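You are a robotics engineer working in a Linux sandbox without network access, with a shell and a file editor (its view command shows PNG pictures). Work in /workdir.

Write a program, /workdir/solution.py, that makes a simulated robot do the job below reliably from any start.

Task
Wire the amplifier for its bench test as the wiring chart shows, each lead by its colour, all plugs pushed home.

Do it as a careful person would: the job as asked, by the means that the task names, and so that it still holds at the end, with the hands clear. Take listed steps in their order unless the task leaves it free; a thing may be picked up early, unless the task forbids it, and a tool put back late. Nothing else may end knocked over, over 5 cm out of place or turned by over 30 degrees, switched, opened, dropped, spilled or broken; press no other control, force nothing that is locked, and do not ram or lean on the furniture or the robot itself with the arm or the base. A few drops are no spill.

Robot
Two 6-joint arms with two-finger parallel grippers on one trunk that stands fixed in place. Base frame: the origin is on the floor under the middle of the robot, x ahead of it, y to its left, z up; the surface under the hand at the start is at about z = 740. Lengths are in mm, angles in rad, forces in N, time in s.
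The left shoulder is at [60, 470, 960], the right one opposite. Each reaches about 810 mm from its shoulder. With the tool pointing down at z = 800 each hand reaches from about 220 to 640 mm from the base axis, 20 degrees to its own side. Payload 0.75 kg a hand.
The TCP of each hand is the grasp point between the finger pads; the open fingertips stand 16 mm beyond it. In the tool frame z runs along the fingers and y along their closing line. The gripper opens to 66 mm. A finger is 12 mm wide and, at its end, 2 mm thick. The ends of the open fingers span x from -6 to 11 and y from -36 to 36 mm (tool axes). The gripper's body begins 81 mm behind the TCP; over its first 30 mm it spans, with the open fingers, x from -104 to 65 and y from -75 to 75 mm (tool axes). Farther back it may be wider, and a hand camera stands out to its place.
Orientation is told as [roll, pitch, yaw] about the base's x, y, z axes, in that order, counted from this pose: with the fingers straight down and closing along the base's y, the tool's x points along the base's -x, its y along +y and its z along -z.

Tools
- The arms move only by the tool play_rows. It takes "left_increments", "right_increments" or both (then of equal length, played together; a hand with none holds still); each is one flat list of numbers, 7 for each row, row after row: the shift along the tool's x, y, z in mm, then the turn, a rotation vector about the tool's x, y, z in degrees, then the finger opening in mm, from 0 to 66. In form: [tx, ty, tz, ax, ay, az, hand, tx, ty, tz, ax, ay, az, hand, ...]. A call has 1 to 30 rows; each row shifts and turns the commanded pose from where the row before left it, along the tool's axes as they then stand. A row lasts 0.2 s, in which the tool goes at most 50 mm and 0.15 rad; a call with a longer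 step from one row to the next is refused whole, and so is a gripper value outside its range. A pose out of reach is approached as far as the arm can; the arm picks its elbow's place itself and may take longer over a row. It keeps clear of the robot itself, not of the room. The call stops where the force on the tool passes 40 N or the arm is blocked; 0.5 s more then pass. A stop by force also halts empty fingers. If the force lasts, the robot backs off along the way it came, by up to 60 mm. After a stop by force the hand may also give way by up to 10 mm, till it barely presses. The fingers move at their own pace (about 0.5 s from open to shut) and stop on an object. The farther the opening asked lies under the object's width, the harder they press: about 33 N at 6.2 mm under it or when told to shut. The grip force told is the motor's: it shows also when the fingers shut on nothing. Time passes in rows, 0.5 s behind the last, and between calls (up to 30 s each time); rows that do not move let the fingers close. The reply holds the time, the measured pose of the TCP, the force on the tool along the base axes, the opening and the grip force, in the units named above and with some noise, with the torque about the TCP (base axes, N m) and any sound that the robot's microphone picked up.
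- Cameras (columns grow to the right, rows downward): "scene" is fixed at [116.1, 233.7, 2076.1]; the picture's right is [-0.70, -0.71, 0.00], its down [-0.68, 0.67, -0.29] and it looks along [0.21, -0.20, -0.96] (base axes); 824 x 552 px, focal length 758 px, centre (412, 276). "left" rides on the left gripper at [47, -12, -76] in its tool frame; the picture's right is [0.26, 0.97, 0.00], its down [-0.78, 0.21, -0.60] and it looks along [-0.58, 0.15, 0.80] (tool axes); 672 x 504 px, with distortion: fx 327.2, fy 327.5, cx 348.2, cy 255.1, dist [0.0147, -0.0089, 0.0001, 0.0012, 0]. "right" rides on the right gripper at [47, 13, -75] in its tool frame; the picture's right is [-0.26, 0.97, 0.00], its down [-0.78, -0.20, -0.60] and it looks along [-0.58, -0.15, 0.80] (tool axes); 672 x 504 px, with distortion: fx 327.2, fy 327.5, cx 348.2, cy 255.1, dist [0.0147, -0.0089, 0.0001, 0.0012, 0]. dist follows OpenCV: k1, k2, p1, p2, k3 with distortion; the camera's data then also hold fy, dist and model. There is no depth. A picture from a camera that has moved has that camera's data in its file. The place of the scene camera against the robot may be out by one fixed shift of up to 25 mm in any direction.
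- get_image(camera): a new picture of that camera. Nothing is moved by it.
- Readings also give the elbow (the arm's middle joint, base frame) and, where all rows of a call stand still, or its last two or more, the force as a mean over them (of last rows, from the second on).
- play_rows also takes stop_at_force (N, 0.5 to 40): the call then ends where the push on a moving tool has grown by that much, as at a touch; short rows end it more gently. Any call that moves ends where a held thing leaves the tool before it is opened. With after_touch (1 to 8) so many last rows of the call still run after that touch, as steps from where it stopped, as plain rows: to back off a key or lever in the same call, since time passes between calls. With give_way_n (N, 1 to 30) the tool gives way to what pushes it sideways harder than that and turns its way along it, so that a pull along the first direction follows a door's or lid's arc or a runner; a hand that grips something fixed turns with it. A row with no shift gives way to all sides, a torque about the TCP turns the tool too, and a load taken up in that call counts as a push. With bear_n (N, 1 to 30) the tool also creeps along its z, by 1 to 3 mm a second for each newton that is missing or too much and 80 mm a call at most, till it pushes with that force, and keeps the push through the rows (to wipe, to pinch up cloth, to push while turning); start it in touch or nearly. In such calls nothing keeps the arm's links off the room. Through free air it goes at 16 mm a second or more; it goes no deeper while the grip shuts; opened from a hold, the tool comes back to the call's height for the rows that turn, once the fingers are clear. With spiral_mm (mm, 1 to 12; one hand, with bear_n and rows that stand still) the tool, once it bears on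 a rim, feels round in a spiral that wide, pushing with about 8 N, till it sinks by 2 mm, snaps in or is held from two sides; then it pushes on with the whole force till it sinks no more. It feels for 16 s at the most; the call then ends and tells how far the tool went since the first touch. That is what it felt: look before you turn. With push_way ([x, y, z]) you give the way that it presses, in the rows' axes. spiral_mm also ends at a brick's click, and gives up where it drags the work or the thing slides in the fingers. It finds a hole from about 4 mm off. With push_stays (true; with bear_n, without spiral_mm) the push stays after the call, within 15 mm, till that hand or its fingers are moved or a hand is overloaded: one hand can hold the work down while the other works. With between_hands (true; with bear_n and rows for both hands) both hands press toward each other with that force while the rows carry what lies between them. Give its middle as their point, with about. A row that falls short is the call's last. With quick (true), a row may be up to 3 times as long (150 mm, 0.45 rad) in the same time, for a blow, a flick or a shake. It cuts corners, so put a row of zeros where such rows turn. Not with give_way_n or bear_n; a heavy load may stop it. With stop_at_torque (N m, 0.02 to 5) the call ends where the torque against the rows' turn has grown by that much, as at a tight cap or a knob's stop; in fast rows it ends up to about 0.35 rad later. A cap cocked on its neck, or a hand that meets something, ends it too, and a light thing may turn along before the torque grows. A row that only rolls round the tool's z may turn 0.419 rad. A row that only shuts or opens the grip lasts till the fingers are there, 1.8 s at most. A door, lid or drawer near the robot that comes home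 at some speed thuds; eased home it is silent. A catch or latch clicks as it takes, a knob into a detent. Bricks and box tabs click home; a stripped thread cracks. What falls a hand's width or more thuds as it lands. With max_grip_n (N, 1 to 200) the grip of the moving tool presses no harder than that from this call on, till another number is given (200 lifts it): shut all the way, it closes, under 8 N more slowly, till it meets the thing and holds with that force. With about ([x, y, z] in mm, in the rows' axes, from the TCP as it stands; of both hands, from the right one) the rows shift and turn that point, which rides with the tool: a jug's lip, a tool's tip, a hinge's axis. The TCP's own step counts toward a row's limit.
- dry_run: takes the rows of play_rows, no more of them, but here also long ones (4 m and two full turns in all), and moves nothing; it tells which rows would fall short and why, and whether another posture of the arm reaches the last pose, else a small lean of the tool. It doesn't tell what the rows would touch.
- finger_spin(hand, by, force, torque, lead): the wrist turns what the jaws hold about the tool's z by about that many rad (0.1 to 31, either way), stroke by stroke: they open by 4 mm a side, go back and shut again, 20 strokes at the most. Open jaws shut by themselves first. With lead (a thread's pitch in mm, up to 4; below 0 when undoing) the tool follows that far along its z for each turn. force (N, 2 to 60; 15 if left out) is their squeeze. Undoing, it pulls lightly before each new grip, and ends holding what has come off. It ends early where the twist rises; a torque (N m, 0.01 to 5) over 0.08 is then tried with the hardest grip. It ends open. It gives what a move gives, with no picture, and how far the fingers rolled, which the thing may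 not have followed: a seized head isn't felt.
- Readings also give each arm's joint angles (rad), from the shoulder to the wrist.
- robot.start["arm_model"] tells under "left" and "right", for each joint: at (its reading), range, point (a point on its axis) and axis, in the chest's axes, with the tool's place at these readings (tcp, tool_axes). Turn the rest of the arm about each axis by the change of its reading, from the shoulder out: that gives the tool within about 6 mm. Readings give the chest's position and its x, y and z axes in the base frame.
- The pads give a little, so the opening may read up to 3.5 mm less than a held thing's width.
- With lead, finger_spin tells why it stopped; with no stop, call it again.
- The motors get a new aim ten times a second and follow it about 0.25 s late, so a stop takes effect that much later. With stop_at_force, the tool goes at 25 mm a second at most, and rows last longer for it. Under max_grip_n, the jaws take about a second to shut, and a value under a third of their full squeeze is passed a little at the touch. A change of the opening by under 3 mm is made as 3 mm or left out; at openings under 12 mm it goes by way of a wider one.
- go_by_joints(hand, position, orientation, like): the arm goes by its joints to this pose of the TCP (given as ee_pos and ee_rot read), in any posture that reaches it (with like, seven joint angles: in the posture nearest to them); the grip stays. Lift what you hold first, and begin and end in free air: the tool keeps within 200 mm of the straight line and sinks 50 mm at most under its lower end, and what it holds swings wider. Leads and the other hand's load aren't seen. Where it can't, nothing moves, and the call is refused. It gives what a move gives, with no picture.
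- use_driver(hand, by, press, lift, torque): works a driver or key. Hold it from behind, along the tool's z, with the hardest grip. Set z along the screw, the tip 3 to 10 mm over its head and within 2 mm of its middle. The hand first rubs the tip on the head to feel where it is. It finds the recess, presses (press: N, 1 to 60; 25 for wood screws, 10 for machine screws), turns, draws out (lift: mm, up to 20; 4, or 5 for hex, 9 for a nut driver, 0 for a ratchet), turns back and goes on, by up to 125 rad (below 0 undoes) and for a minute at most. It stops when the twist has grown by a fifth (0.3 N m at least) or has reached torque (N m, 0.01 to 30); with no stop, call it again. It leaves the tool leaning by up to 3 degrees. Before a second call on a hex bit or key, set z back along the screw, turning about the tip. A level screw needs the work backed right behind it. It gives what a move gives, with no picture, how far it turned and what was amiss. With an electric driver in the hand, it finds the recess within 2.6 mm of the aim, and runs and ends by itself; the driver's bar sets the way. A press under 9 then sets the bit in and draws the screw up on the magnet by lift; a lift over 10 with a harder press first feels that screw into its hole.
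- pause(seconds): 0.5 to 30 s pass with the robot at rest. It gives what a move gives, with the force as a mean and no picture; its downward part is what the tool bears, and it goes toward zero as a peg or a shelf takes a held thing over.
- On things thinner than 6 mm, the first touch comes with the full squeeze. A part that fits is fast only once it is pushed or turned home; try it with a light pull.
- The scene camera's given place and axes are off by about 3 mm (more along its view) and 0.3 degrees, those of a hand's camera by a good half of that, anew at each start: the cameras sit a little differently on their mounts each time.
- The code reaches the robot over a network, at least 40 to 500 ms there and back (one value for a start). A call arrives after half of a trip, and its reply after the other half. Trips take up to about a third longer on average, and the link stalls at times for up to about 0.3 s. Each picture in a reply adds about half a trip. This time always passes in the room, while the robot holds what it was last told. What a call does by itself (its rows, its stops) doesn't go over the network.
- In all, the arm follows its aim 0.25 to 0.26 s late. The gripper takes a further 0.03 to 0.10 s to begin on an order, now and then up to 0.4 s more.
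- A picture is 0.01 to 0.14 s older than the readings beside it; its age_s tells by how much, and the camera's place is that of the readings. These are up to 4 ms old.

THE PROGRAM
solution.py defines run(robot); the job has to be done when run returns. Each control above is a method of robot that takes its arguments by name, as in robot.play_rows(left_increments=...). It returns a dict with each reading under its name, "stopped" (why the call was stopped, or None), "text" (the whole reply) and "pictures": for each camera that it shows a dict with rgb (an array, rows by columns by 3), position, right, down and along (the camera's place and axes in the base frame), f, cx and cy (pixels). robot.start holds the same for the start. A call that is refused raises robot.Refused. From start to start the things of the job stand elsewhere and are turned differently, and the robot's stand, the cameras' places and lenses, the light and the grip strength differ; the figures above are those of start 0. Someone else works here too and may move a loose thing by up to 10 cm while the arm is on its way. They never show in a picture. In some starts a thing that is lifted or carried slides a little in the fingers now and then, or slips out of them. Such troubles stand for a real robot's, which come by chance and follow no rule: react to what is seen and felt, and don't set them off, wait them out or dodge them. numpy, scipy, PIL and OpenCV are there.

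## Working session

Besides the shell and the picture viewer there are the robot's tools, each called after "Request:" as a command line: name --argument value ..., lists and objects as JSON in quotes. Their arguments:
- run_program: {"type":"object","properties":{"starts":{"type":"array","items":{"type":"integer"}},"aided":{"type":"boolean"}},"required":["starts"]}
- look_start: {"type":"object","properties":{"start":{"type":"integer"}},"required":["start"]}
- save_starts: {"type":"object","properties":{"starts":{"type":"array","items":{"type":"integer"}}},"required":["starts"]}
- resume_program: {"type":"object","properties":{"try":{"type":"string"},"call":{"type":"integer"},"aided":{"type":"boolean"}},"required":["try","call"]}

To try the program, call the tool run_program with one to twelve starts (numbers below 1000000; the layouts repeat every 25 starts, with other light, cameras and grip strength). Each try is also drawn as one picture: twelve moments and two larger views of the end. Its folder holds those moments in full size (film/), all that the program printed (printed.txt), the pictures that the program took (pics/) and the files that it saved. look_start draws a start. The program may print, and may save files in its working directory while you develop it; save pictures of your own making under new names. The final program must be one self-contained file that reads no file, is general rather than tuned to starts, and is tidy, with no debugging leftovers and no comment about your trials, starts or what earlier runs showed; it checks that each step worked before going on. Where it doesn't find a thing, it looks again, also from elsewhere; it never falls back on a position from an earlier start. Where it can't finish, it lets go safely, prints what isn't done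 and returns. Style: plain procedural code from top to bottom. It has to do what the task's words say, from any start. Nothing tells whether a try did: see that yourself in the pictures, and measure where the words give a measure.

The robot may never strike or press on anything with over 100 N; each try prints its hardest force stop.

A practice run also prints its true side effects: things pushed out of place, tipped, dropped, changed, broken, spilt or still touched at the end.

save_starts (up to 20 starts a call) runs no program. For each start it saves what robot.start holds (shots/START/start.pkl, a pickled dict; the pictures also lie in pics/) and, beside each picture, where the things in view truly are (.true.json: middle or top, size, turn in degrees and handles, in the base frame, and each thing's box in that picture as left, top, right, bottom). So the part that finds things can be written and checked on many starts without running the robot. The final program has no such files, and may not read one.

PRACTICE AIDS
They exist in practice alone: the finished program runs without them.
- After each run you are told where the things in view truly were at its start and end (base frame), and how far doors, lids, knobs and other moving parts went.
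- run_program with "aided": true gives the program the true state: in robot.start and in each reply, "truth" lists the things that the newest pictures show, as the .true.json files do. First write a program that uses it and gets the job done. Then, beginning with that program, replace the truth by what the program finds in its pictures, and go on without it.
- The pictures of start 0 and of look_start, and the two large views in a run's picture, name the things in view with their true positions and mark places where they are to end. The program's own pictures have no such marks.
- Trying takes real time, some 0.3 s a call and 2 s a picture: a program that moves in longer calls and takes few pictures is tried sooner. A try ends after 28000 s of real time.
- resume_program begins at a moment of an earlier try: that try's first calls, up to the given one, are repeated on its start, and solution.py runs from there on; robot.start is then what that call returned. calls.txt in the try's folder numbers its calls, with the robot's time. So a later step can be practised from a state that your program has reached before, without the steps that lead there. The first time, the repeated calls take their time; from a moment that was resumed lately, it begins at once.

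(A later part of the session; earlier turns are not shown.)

View /workdir/v/a.png

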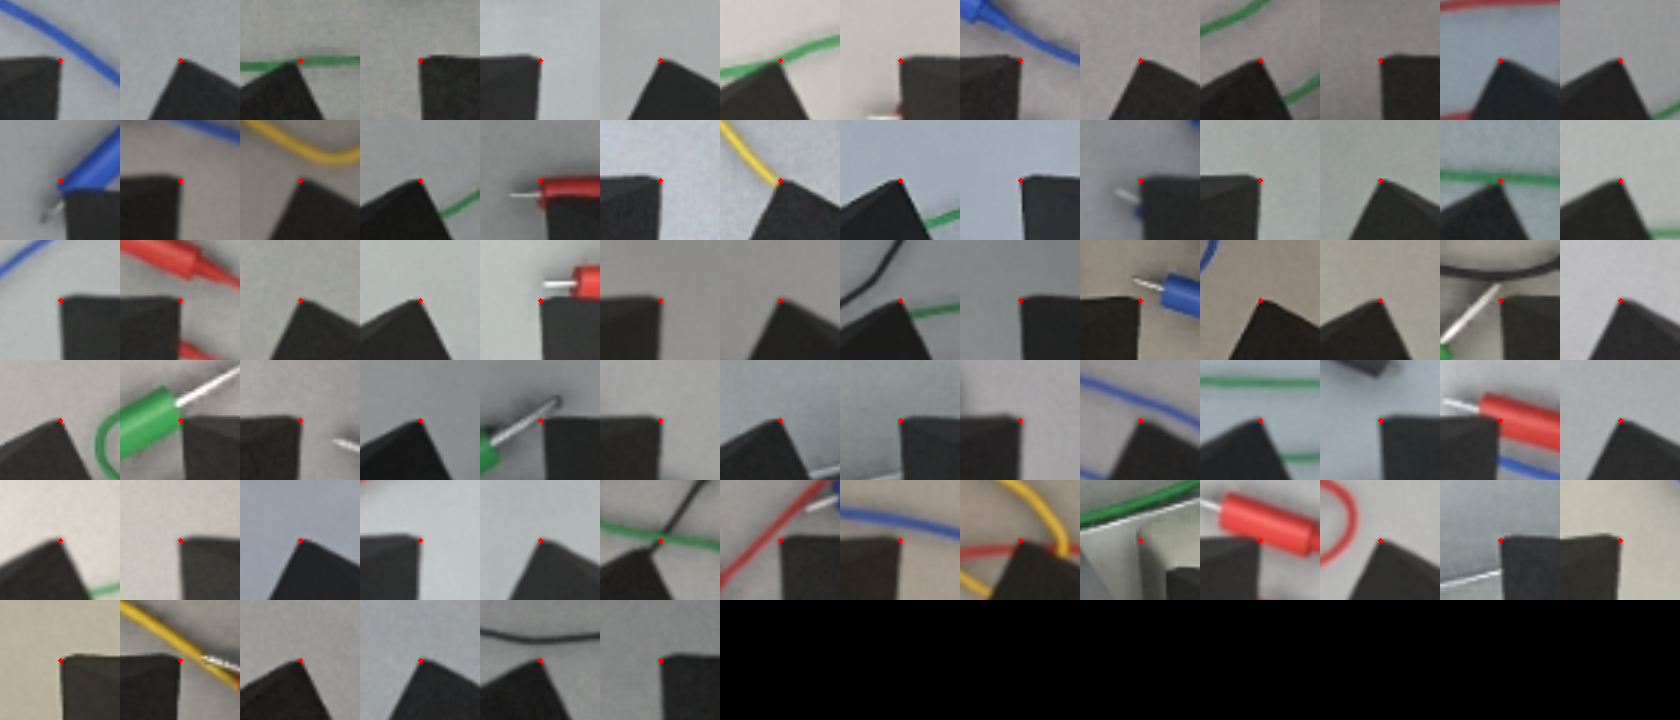

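```bash
cd /workdir && ls -la . src dev runs && cat src/a_head.py
```

```text
.:
total 48
drwxr-xr-x  9 agent agent 4096 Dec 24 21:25 .
drwxr-xr-x 22 root  root  4096 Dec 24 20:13 ..
drwxr-xr-x  2 agent agent 4096 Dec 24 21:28 dev
drwxr-xr-x  2 agent agent 4096 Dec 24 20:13 pics
drwxr-xr-x 12 agent agent 4096 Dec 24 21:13 runs
drwxr-xr-x 27 agent agent 4096 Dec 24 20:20 shots
-rw-r--r--  1 agent agent 6401 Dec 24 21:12 solution.py
drwxr-xr-x  2 agent agent 4096 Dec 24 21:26 src
-rw-r--r--  1 agent agent  777 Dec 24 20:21 st_.py
drwxr-xr-x  3 agent agent 4096 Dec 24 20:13 start0
-rw-r--r--  1 agent agent    0 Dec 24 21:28 trace.txt
drwxr-xr-x  2 agent agent 4096 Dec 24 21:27 v

dev:
total 157376
drwxr-xr-x 2 agent agent      4096 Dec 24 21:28 .
drwxr-xr-x 9 agent agent      4096 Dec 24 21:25 ..
-rw-r--r-- 1 agent agent 108406802 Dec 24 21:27 V.pkl
-rw-r--r-- 1 agent agent       832 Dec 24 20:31 a1.py
-rw-r--r-- 1 agent agent       878 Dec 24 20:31 a2.py
-rw-r--r-- 1 agent agent      1372 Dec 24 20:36 a3.py
-rw-r--r-- 1 agent agent       823 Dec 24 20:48 a4.py
-rw-r--r-- 1 agent agent       389 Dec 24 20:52 a5.py
-rw-r--r-- 1 agent agent       588 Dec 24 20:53 a6.py
-rw-r--r-- 1 agent agent      2082 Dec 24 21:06 a7.py
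-rw-r--r-- 1 agent agent       615 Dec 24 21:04 a8.py
-rw-r--r-- 1 agent agent     23238 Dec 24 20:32 ba.pkl
-rw-r--r-- 1 agent agent      2285 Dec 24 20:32 ba1.py
-rw-r--r-- 1 agent agent      2166 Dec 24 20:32 ba2.py
-rw-r--r-- 1 agent agent      4718 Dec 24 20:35 ba3.pkl
-rw-r--r-- 1 agent agent      4702 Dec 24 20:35 ba3.py
-rw-r--r-- 1 agent agent      2082 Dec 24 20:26 base.py
-rw-r--r-- 1 agent agent       552 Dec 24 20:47 crop.py
-rw-r--r-- 1 agent agent      1244 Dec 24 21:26 draw.py
-rw-r--r-- 1 agent agent      1217 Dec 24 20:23 e1.py
-rw-r--r-- 1 agent agent      1519 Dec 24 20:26 e2.py
-rw-r--r-- 1 agent agent      1261 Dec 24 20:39 e3.py
-rw-r--r-- 1 agent agent       422 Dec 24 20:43 e4.py
-rw-r--r-- 1 agent agent       412 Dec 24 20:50 e5.py
-rw-r--r-- 1 agent agent      1723 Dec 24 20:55 e6.py
-rw-r--r-- 1 agent agent      1870 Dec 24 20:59 e7.py
-rw-r--r-- 1 agent agent      1467 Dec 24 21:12 e8.py
-rw-r--r-- 1 agent agent      2527 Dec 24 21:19 f1.py
-rw-r--r-- 1 agent agent      1260 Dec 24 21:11 fake.py
-rw-r--r-- 1 agent agent      1383 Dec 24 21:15 g1.py
-rw-r--r-- 1 agent agent   3387581 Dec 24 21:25 job1.pkl
-rw-r--r-- 1 agent agent      1160 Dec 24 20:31 kin.py
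-rw-r--r-- 1 agent agent      4525 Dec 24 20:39 lib0.py
-rw-r--r-- 1 agent agent      4934 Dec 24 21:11 m1.py
-rw-r--r-- 1 agent agent       562 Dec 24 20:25 mont.py
-rw-r--r-- 1 agent agent   1393770 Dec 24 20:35 mosaic.png
-rw-r--r-- 1 agent agent      4238 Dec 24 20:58 p1.py
-rw-r--r-- 1 agent agent      4264 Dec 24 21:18 p2.py
-rw-r--r-- 1 agent agent       412 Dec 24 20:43 res0.py
-rw-r--r-- 1 agent agent      1065 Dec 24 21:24 t1.py
-rw-r--r-- 1 agent agent      1008 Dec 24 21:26 t2.py
-rw-r--r-- 1 agent agent      1106 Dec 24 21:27 t3.py
-rw-r--r-- 1 agent agent       920 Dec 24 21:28 t4.py
-rw-r--r-- 1 agent agent  47739862 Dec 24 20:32 tracks.pkl
-rw-r--r-- 1 agent agent       953 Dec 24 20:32 vis.py

runs:
total 48
drwxr-xr-x 12 agent agent 4096 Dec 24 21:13 .
drwxr-xr-x  9 agent agent 4096 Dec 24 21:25 ..
drwxr-xr-x  3 agent agent 4096 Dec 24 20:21 003_start7
drwxr-xr-x  4 agent agent 4096 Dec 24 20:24 004_start0
drwxr-xr-x  4 agent agent 4096 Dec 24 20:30 005_start1
drwxr-xr-x  4 agent agent 4096 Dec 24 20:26 005_start2
drwxr-xr-x  4 agent agent 4096 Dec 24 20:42 006_start1
drwxr-xr-x  4 agent agent 4096 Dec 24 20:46 007_start1
drwxr-xr-x  3 agent agent 4096 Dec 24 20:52 008_start1
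drwxr-xr-x  4 agent agent 4096 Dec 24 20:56 009_start1
drwxr-xr-x  4 agent agent 4096 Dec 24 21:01 010_start1
drwxr-xr-x  4 agent agent 4096 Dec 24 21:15 011_start1

src:
total 44
drwxr-xr-x 2 agent agent  4096 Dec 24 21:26 .
drwxr-xr-x 9 agent agent  4096 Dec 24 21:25 ..
-rw-r--r-- 1 agent agent  8088 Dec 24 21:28 a_head.py
-rw-r--r-- 1 agent agent 14105 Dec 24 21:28 b_see.py
-rw-r--r-- 1 agent agent  9255 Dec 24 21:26 c_plug.py
"""Wire the amplifier for its bench test.

The lettering on the boxes tells where the rig stands and how far each arm's readings are off.
Each plug is then found on the table, gripped by its body, measured in the fingers and pushed
into its socket till it snaps. Lengths are in mm and angles in rad, unless degrees are named.
"""
import cv2
import numpy as np
from scipy.optimize import least_squares
from scipy.spatial.transform import Rotation
import pickle, time, os  # DEV
np.set_printoptions(precision=1, suppress=True, linewidth=220)  # DEV
LOG = []  # DEV
def say(*a): print(*a, file=TRACE, flush=True)  # DEV
TRACE = open("trace.txt", "w")  # DEV

# The wiring chart: each lead's two sockets.
WIRING = {
    "red": ("tester A", "CH1"),
    "blue": ("tester B", "CH3"),
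    "yellow": ("tester REF", "REF"),
    "green": ("trigger OUT", "TRIG"),
    "black": ("battery OUT", "DC"),
}

# The rig's frame lies amid the amplifier's sockets: x into the fronts, y to the left, z up.
TABLE = 740.0
SOCKET_HEIGHT = 38.0
SOCKETS = {  # y, diameter of the hole
    "tester A": (320, 4.4), "tester B": (270, 4.4), "tester REF": (220, 4.4),
    "CH1": (130, 4.4), "CH2": (78, 4.4), "CH3": (26, 4.4), "REF": (-26, 4.4),
    "TRIG": (-78, 7.0), "DC": (-130, 6.0), "trigger OUT": (-230, 7.0), "battery OUT": (-335, 6.0),
}
BOXES = [  # y, half width, z of the top, grey of the front
    (270, 85, 54, 65), (0, 165, 70, 170), (-230, 45, 54, 110), (-335, 40, 54, 50),
]
TITLES = [  # text, y, z, size of the type
    ("SIGNAL TESTER", 270, 41.4, 16.6), ("AMPLIFIER", 0, 54.1, 22.7),
    ("TRIGGER", -230, 44, 11.1), ("UNIT", -230, 32, 11.1),
    ("BATTERY", -335, 44, 11.0), ("UNIT", -335, 32, 11.1),
]
LETTERING = TITLES + [(name.split()[-1], y, 17.1, 12.5) for name, (y, _) in SOCKETS.items()]
LETTER_WIDTHS = {"ABCDHNRU": 72, "EPSY": 67, "FLT": 61, "GO": 78, "I ": 28, "M": 83, "123": 56}
PANEL_SCALE = 3  # pixels per mm in the drawing of the fronts
PANEL_CORNER = (380, 90)  # y and z of that drawing's first pixel

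# A plug's frame lies where its pin leaves its body, with x along the pin.
BODY, BOOT = 32.0, 10.0
PLUGS = {  # half width of the body, how square it is, pin length, pin radius, hue in degrees
    "red": (6.35, 3.6, 14.0, 1.9, 358), "blue": (6.35, 3.6, 14.0, 1.9, 221),
    "yellow": (6.35, 3.6, 14.0, 1.9, 50), "green": (7.32, 3.6, 30.0, 3.2, 135),
    "black": (6.27, 4.4, 9.5, 2.75, None),
}

MAP_CORNER, MAP_SIZE = (170, -540), (420, 940)  # the part of the table that is mapped

# The hand, in the tool's frame.
FINGER = [  # sections: z, x from and to, y from and to (beyond half the opening)
    (16, -1, 8, 0, 2), (-38, -20, 17.5, 4, 25), (-50, -24, 27, 5, 27), (-62, -28, 29, 6, 28),
    (-81, -22, 22, 6, 28),
]
HAND_BLOCKS = [  # lowest and highest corners of the rail, the two cameras and the wrist
    ((-38, -75, -115), (32, 75, -81)), ((-112, -22, -145), (-40, 22, -81)),
    ((32, -26, -97), (65, 26, -68)), ((-36, -36, -230), (36, 36, -115)),
]

# The arms' joints, counted as in link_frames.
JOINT_AXES = (2, 1, 1, 2, 1, 2)
JOINT_LOW = np.array([-1.9, -0.6, 0.42, -2.9, 0.25, -2.9])
JOINT_HIGH = np.array([1.9, 1.33, 2.7, 2.9, 2.05, 2.9])
STIFFNESS = np.array([190, 330, 385, 70, 140, 20]) * 1000.0  # N mm per rad
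# How far an arm may be off: joint offsets, sag, shift and turn of its camera on the mount.
ARM_DOUBT = np.array([0.03, 0.02, 0.02, 0.05, 0.05, 0.05] + [0.008] * 4 + [1.5] * 3 + [0.004] * 3)
RIG_GUESS = np.array([530.0, -110.0, TABLE + SOCKET_HEIGHT, 0.0])
RIG_DOUBT = np.array([80.0, 150.0, 1.0, 0.15])


# ---------------------------------------------------------------- poses and kinematics

def shift(x, y, z):
    T = np.eye(4)
    T[:3, 3] = x, y, z
    return T


def turn(axis, angle):
    """The turn about the x, y or z axis (0, 1, 2) for one angle or an array of them."""
    i, j = (axis + 1) % 3, (axis + 2) % 3
    T = np.zeros(np.shape(angle) + (4, 4))
    T[..., 3, 3] = T[..., axis, axis] = 1
    T[..., i, i] = T[..., j, j] = np.cos(angle)
    T[..., j, i] = np.sin(angle)
    T[..., i, j] = -np.sin(angle)
    return T


def twist(step):
    """The pose made of a shift and a rotation vector."""
    T = shift(*step[:3])
    T[:3, :3] = cv2.Rodrigues(np.array(step[3:], float))[0]
    return T


def untwist(T):
    return np.r_[T[:3, 3], Rotation.from_matrix(T[:3, :3]).as_rotvec()]


def inverse(T):
    return np.linalg.inv(T)


def place(T, points):
    return np.asarray(points, float) @ T[:3, :3].T + T[:3, 3]


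def heading(T):
    return np.arctan2(T[1, 0], T[0, 0])


def lean(tilt, roll=0.0):
    """The tool pointing down, then forward by tilt and to the left by roll (degrees)."""
    return turn(0, np.radians(roll)) @ turn(1, np.pi - np.radians(tilt))


def link_frames(arm, q):
    """The frames of the six joints and of the tool, for one posture or an array of them."""
    frames, T = [], shift(*arm["shoulder"])
    for axis, angle, length in zip(JOINT_AXES, np.moveaxis(q, -1, 0), arm["lengths"]):
        frames.append(T @ turn(axis, angle))
        T = frames[-1] @ shift(0, 0, length)
    return frames + [T]


def forward(arm, q):
    return link_frames(arm, q)[-1]


def levers(arm, q):
    """How the TCP moves with each joint."""
    *frames, tool = link_frames(arm, q)
    return np.stack([np.cross(F[..., :3, axis], tool[..., :3, 3] - F[..., :3, 3])
                     for F, axis in zip(frames, JOINT_AXES)], -2)


def posture(arm, T):
    """The joint angles for a tool pose; out of reach, the elbow comes out straight."""
    _, upper, fore, _, _, hand = arm["lengths"]
    x, y, z = T[:3, 3] - hand * T[:3, 2] - arm["shoulder"]
    cosine = (x * x + y * y + z * z - upper ** 2 - fore ** 2) / (2 * upper * fore)
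    bend = np.arccos(np.clip(cosine, -1, 1))
    slope = np.arctan2(np.hypot(x, y), z)
    slope -= np.arctan2(fore * np.sin(bend), upper + fore * np.cos(bend))
    W = (turn(2, np.arctan2(y, x)) @ turn(1, slope + bend)).T @ T
    return np.array([np.arctan2(y, x), slope, bend, np.arctan2(W[1, 2], W[0, 2]),
                     np.arccos(np.clip(W[2, 2], -1, 1)), np.arctan2(W[2, 1], -W[2, 0])])


def joint_errors(arm, q, errors):
    """True angles minus their readings: fixed offsets, and sag under the arm's weight."""
    return errors[:6] + levers(arm, q)[..., 2] / 400 * np.r_[0, errors[6:10], 0]


def true_tool(arm, q=None, errors=None):
    q = arm["q"] if q is None else q
    errors = arm["errors"] if errors is None else errors
    return forward(arm, q + joint_errors(arm, q, errors))


def readings_for(arm, T):
    """The joint readings at which the tool truly is at T."""
    q = posture(arm, T)
    return q - joint_errors(arm, q - arm["errors"][:6], arm["errors"])


def read_tool(reply, side):
    T = shift(*reply[side + "_ee_pos"])
    T[:3, :3] = Rotation.from_euler("xyz", reply[side + "_ee_rot"]).as_matrix()
    return T @ lean(0)


def new_arm(start, side):
    model, picture = start["arm_model"][side], start["pictures"][side]
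    points = np.array(model["point"])
    shoulder, elbow, wrist = points[[1, 3, 5]]
    upper, fore, hand = np.linalg.norm(np.diff([shoulder, elbow, wrist, model["tcp"]], axis=0), axis=1)
    camera = shift(*picture["position"])
    axes = np.transpose([picture["right"], picture["down"], picture["along"]])
    camera[:3, :3] = Rotation.from_matrix(axes).as_matrix()
    tool = read_tool(start, side)
    arm = {
        "side": side, "outward": 1 if side == "left" else -1,
        "shoulder": shoulder + start["chest position"], "lengths": (0, upper, fore, 0, 0, hand),
        "mount": inverse(tool) @ camera, "errors": np.zeros(len(ARM_DOUBT)),
        "lens": (picture["f"], picture.get("fy", picture["f"]), picture["cx"], picture["cy"]),
        "distortion": np.array(picture.get("dist", np.zeros(5)), float),
        "aim": tool, "opening": 66.0, "gap": start[side + "_finger_gap"], "load": np.zeros(6),
        "lag_up": np.array([3, -5, 2, 2, 3, 2]) / 1000, "lag_down": np.array([-3, -40, -13, -2, -3, -2]) / 1000,
        "held": None, "parked": False,
    }
    arm["q"] = posture(arm, tool)
    return arm
```

```bash
cd /workdir && cat src/b_see.py
```

```text
# ---------------------------------------------------------------- pictures

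def look(job, arm):
    """A new picture from the arm's camera, with what is needed to place it."""
    rgb = job["robot"].get_image(camera=arm["side"])["pictures"][arm["side"]]["rgb"]
    LOG.append(dict(side=arm["side"], rgb=rgb, q=arm["q"].copy(), gap=arm["gap"], errors=arm["errors"].copy(), rig=job["rig"].copy(), held=arm["held"] and dict(arm["held"]), tag=job.get("tag"))); say("   PIC", len(LOG) - 1, job.get("tag"))  # DEV
    return new_view(arm, np.ascontiguousarray(rgb, np.uint8))


def new_view(arm, rgb):
    grey = cv2.cvtColor(rgb, cv2.COLOR_RGB2GRAY).astype(np.float32)
    view = {"arm": arm, "q": arm["q"].copy(), "gap": arm["gap"], "rgb": rgb, "grey": grey}
    view["camera"] = camera_pose(arm, view["q"], arm["errors"])
    fingers = silhouette(view, [place(true_tool(arm), part) for part in finger_parts(arm["gap"], 2.0)])
    view["light"] = np.percentile(grey[~fingers], 70)
    dull = np.ptp(rgb, axis=2) < 14 + 0.3 * grey
    view["blind"] = grow(fingers & dull & (grey < 0.65 * view["light"]), 2)
    return view


def camera_pose(arm, q, errors):
    return true_tool(arm, q, errors) @ arm["mount"] @ twist(errors[10:])


def to_pixels(arm, points):
    """Pixels of points that are given in the camera's frame."""
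    fx, fy, cx, cy = arm["lens"]
    k1, k2, p1, p2, _ = arm["distortion"]
    depth = np.maximum(points[..., 2], 1.0)
    x, y = points[..., 0] / depth, points[..., 1] / depth
    xd, yd = np.clip(x, -1.5, 1.5), np.clip(y, -1.5, 1.5)
    r = xd * xd + yd * yd
    radial = 1 + k1 * r + k2 * r * r
    return np.stack([fx * (x * radial + 2 * p1 * xd * yd + p2 * (r + 2 * xd * xd)) + cx,
                     fy * (y * radial + 2 * p2 * xd * yd + p1 * (r + 2 * yd * yd)) + cy], -1)


def project(view, points):
    return to_pixels(view["arm"], place(inverse(view["camera"]), points))


def cast(view, pixels, axis, level, frame=np.eye(4)):
    """Where the rays of these pixels meet the plane on which the frame's coordinate has that level."""
    fx, fy, cx, cy = view["arm"]["lens"]
    matrix = np.array([[fx, 0, cx], [0, fy, cy], [0, 0, 1.0]])
    flat = cv2.undistortPoints(np.array(pixels, float).reshape(-1, 1, 2), matrix, view["arm"]["distortion"])
    camera = inverse(frame) @ view["camera"]
    rays = np.c_[flat[:, 0], np.ones(len(flat))] @ camera[:3, :3].T
    return camera[:3, 3] + rays * ((level - camera[axis, 3]) / rays[:, axis])[:, None]


def sample(image, pixels, outside=0.0):
    grid = np.float32(pixels).reshape(len(pixels), -1, 2)
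    values = cv2.remap(np.float32(image), grid, None, cv2.INTER_LINEAR, borderValue=outside)
    return values.reshape(pixels.shape[:-1])


def grow(mask, radius):
    disc = cv2.getStructuringElement(cv2.MORPH_ELLIPSE, (2 * radius + 1, 2 * radius + 1))
    return cv2.dilate(mask.astype(np.uint8), disc) > 0


def silhouette(view, parts):
    """The pixels that convex parts cover."""
    mask = np.zeros(view["grey"].shape, np.uint8)
    for part in parts:
        corners = np.clip(project(view, part), -20000, 20000) * 8
        cv2.fillConvexPoly(mask, cv2.convexHull(corners.astype(np.int32)), 1, cv2.LINE_8, 3)
    return mask > 0


def finger_parts(gap, margin=0.0):
    """Both fingers as convex pieces in the tool's frame, each made of two rings of four corners."""
    rings = np.array([[(x, gap / 2 + y, z + margin) for x in (x0 - margin, x1 + margin)
                       for y in (y0 - margin, y1 + margin)] for z, x0, x1, y0, y1 in FINGER])
    return [np.vstack(pair) * [1, side, 1] for side in (-1, 1) for pair in zip(rings, rings[1:])]


def find_fingertips(view):
    """The rear corners of the open fingertips that stand out: places in the tool's frame, and pixels."""
    arm, tips = view["arm"], []
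    to_camera = inverse(arm["mount"] @ twist(arm["errors"][10:]))
    for side in (-1, 1):
        corner = np.array([FINGER[0][2], side * view["gap"] / 2, FINGER[0][0]])
        expected, within = to_pixels(arm, place(to_camera, [corner, corner + [-2, 3 * side, -10]]))
        grid = expected + np.mgrid[-24:24:0.25, -24:24:0.25].T
        grey = sample(view["grey"], grid)
        dark, bright = np.percentile(grey, (5, 70))
        _, labels = cv2.connectedComponents(np.uint8(grey < (dark + bright) / 2))
        finger = grid[labels == np.argmax(np.bincount(labels[labels > 0], minlength=1))]
        tip = finger[np.argmax(finger @ (expected - within))]
        if bright > 2 * dark and abs(tip - expected).max() < 18:
            tips.append((corner, tip))
    return tips


# ---------------------------------------------------------------- the rig

def rig_frame(rig):
    return shift(*rig[:3]) @ turn(2, rig[3])


def draw_text(text):
    """White on black, 100 pixels to the size of the type."""
    cells = []
    for letter in text:
        width = next(w for letters, w in LETTER_WIDTHS.items() if letter in letters)
        cell = np.zeros((69, width), np.uint8)
        if letter != " ":
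            canvas = np.zeros((160, 160), np.uint8)
            cv2.putText(canvas, letter, (20, 130), cv2.FONT_HERSHEY_SIMPLEX, 3.4, 255, 11, cv2.LINE_AA)
            x, y, w, h = cv2.boundingRect(canvas)
            left = 2 if letter in "ATY" else 4 if letter in "CGOS23" else 6
            right = 20 if letter == "1" else 6 if letter in "HIMNU" else 3
            cell[:, left:width - right] = cv2.resize(canvas[y:y + h, x:x + w], (width - left - right, 69),
                                                     interpolation=cv2.INTER_AREA)
        cells.append(cell)
    return cv2.GaussianBlur(np.hstack(cells).astype(np.float32) / 255, (0, 0), 1.5)


def draw_panel():
    """A grey drawing of the boxes' fronts, and its landmarks: name, y, z, half width, half height."""
    y, z = np.meshgrid(PANEL_CORNER[0] - np.arange(780 * PANEL_SCALE) / PANEL_SCALE,
                       PANEL_CORNER[1] - np.arange(120 * PANEL_SCALE) / PANEL_SCALE)
    drawing = np.full(y.shape, 128.0)
    for middle, half, top, grey in BOXES:
        drawing[(abs(y - middle) < half) & (z < top)] = grey
    ink = np.where(drawing > 150, 30, 200)
    marks = []
    for text, ty, tz, size in LETTERING:
        letters = draw_text(text)
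        rows, columns = letters.shape
        cover = sample(letters, np.stack([(ty - y) * 100 / size + (columns - 1) / 2,
                                          (tz - z) * 98 / size + (rows - 1) / 2], -1))
        drawing += cover * (ink - drawing)
        width = columns * size / 100
        pieces = int(np.ceil(width / 35))
        marks += [(text, round(ty + width * ((k + 0.5) / pieces - 0.5)), round(tz),
                   round(width / pieces / 2) + 2, round(size * 0.35) + 2) for k in range(pieces)]
    for name, (sy, hole) in SOCKETS.items():
        distance = np.hypot(y - sy, z)
        for radius, grey in ((hole / 2 + 0.7, 110), (hole / 2, 28)):
            drawing += np.clip((radius - distance) * PANEL_SCALE + 0.5, 0, 1) * (grey - drawing)
        marks.append((name + " socket", sy, 0, 6, 6))
    return drawing.astype(np.float32), marks


def match_patch(job, view, frame, patch, reach, share=0.75, stride=1):
    """Seek a patch of the drawing (y, z, half width, half height) on the plane of the frame.

    At least that share of it must be in sight. Gives the likeness and the place found, in the frame.
    """
    y, z, half_y, half_z = patch
    distance = np.linalg.norm(place(frame, [0, y, z]) - view["camera"][:3, 3])
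    column, row = (PANEL_CORNER[0] - y) * PANEL_SCALE, (PANEL_CORNER[1] - z) * PANEL_SCALE
    w, h = half_y * PANEL_SCALE, half_z * PANEL_SCALE
    model = job["drawing"][row - h:row + h + 1, column - w:column + w + 1]
    blur = PANEL_SCALE * min(0.65 * distance / view["arm"]["lens"][0], 1.5)
    model = cv2.GaussianBlur(model, (0, 0), blur, borderType=cv2.BORDER_REPLICATE)[::stride, ::stride]
    model = model - model.mean()
    step = stride / PANEL_SCALE
    ys, zs = np.meshgrid(y + half_y + reach - step * np.arange(model.shape[1] + round(2 * reach / step)),
                         z + half_z + reach - step * np.arange(model.shape[0] + round(2 * reach / step)))
    pixels = project(view, place(frame, np.stack([0 * ys, ys, zs], -1)))
    seen = (sample(view["blind"], pixels, 1.0) < 0.01).astype(np.float32)
    if seen.sum() < share * model.size / 2:
        return 0.0, None
    image = (sample(view["grey"], pixels) - 128) * seen
    ones = np.ones_like(model)
    count, sum_i, sum_ii, sum_m, sum_mm, sum_im = (
        cv2.matchTemplate(a, b, cv2.TM_CCORR) for a, b in
        ((seen, ones), (image, ones), (image ** 2, ones), (seen, model), (seen, model ** 2), (image, model)))
    count = np.maximum(count, 1)
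    spread_i, spread_m = sum_ii - sum_i ** 2 / count, sum_mm - sum_m ** 2 / count
    likeness = (sum_im - sum_i * sum_m / count) / np.sqrt(np.maximum(spread_i * spread_m, 1))
    usable = (spread_m > share * (model ** 2).sum()) & (spread_i > 0.03 * spread_m)
    r, c = np.unravel_index(np.argmax(likeness * usable), likeness.shape)
    around = likeness[max(r - 1, 0):r + 2, max(c - 1, 0):c + 2]
    if not usable[r, c] or around.shape != (3, 3):
        return 0.0, None
    return likeness[r, c], np.array([0, y + reach - step * (c + peak(*around[1])),
                                     z + reach - step * (r + peak(*around[:, 1]))])


def peak(before, at, after):
    """The offset of the top of the parabola through three values."""
    return np.clip((before - after) / (2 * np.minimum(before - 2 * at + after, -1e-9)), -0.5, 0.5)


def find_title(job, view):
    """Seek the widest titles far from where they are expected; gives the two ends of the best."""
    best = (0.0, None, None)
    for text, y, z, size in TITLES[:2]:
        half = round(draw_text(text).shape[1] * size / 200)
        patch = (y, round(z), half, round(size * 0.35) + 2)
        for depth in range(-60, 61, 15):
            for roll in np.radians([-7.5, -4.5, -1.5, 1.5, 4.5, 7.5]):
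                frame = rig_frame(job["rig"]) @ shift(depth, y, z) @ turn(0, roll) @ shift(0, -y, -z)
                likeness, found = match_patch(job, view, frame, patch, 130, stride=3)
                if likeness > best[0]:
                    ends = np.array([[0, -half, 0], [0, half, 0]])
                    best = likeness, ends + [0, *patch[:2]], project(view, place(frame, found + ends))
    say("   title", best[0], best[1] is not None and best[1].mean(0))  # DEV
    return best[1:] if best[0] > 0.55 else None


def find_marks(job, view, reach):
    """The landmarks in a picture: their places on the rig and their pixels."""
    frame, points, pixels = rig_frame(job["rig"]), [], []
    camera = place(inverse(frame), view["camera"][:3, 3])
    for name, *patch in job["marks"]:
        point = np.array([0, *patch[:2]])
        distance = np.linalg.norm(point - camera)
        if name.endswith("socket") and (reach > 6 or distance > 260 or name[:-7] in job["plugged"]):
            continue
        if distance < 480 and -camera[0] > 0.4 * distance:
            likeness, found = match_patch(job, view, frame, patch, reach)
            if likeness > 0.7:
                points.append(point)
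                pixels.append(project(view, place(frame, found)))
    return np.reshape(points, (-1, 3)), np.reshape(pixels, (-1, 2))


def misses(arm, rig, errors, sightings):
    """How many pixels the landmarks lie from where these figures put them."""
    postures, points, pixels = zip(*sightings)
    to_camera = inverse(camera_pose(arm, np.array(postures), errors)) @ rig_frame(rig)
    to_camera = np.repeat(to_camera, [len(p) for p in points], axis=0)
    local = np.einsum("nij,nj->ni", to_camera[:, :3, :3], np.vstack(points)) + to_camera[:, :3, 3]
    return to_pixels(arm, local) - np.vstack(pixels)


def calibrate(job, tolerance):
    """Fit the rig's place and both arms' errors to all the landmarks seen so far."""
    arms = list(job["arms"].values())
    doubt = np.r_[RIG_DOUBT, ARM_DOUBT, ARM_DOUBT]
    guess = np.r_[RIG_GUESS, 0 * ARM_DOUBT, 0 * ARM_DOUBT]

    def residuals(x):
        rig, *errors = np.split(guess + x * doubt, [4, 4 + len(ARM_DOUBT)])
        off = np.vstack([misses(arm, rig, e, job["sightings"][arm["side"]])
                         for arm, e in zip(arms, errors) if job["sightings"][arm["side"]]])
        size = (off ** 2).sum(1, keepdims=True) / tolerance ** 2 + 1e-9
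        return np.r_[(off * np.sqrt(np.log1p(size) / size)).ravel(), x]

    now = np.r_[job["rig"], arms[0]["errors"], arms[1]["errors"]]
    fit = least_squares(residuals, (now - guess) / doubt, method="lm", ftol=1e-4, max_nfev=800)
    job["rig"], arms[0]["errors"], arms[1]["errors"] = np.split(guess + fit.x * doubt, [4, 4 + len(ARM_DOUBT)])


def register(job, view, reaches, from_title=False):
    """Add a picture's landmarks to the calibration, if enough of them agree."""
    arm = view["arm"]
    sightings = job["sightings"][arm["side"]]
    before = job["rig"], [a["errors"] for a in job["arms"].values()], list(sightings)
    for reach in ([None] if from_title else []) + list(reaches):
        marks = find_title(job, view) if reach is None else find_marks(job, view, reach)
        if marks is None or len(marks[0]) < 2:
            break
        sightings[:] = before[2] + [(view["q"], *marks)]
        calibrate(job, 100.0 if reach is None else reach / 2)
        view["camera"] = camera_pose(arm, view["q"], arm["errors"])
    else:
        off = np.linalg.norm(misses(arm, job["rig"], arm["errors"], sightings[-1:]), axis=1)
        say("   marks", len(off), "good", (off < 2.5).sum(), "median %.2f" % np.median(off), "rig", job["rig"] * [1, 1, 1, 57.3], np.degrees(arm["errors"][:10]), arm["errors"][10:13])  # DEV
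        if (off < 2.5).sum() >= max(6 if from_title else 2, 0.6 * len(off)):
            return True
    say("   not registered")  # DEV
    job["rig"], errors, sightings[:] = before
    for other, kept in zip(job["arms"].values(), errors):
        other["errors"] = kept
    view["camera"] = camera_pose(arm, view["q"], arm["errors"])
    return False
```

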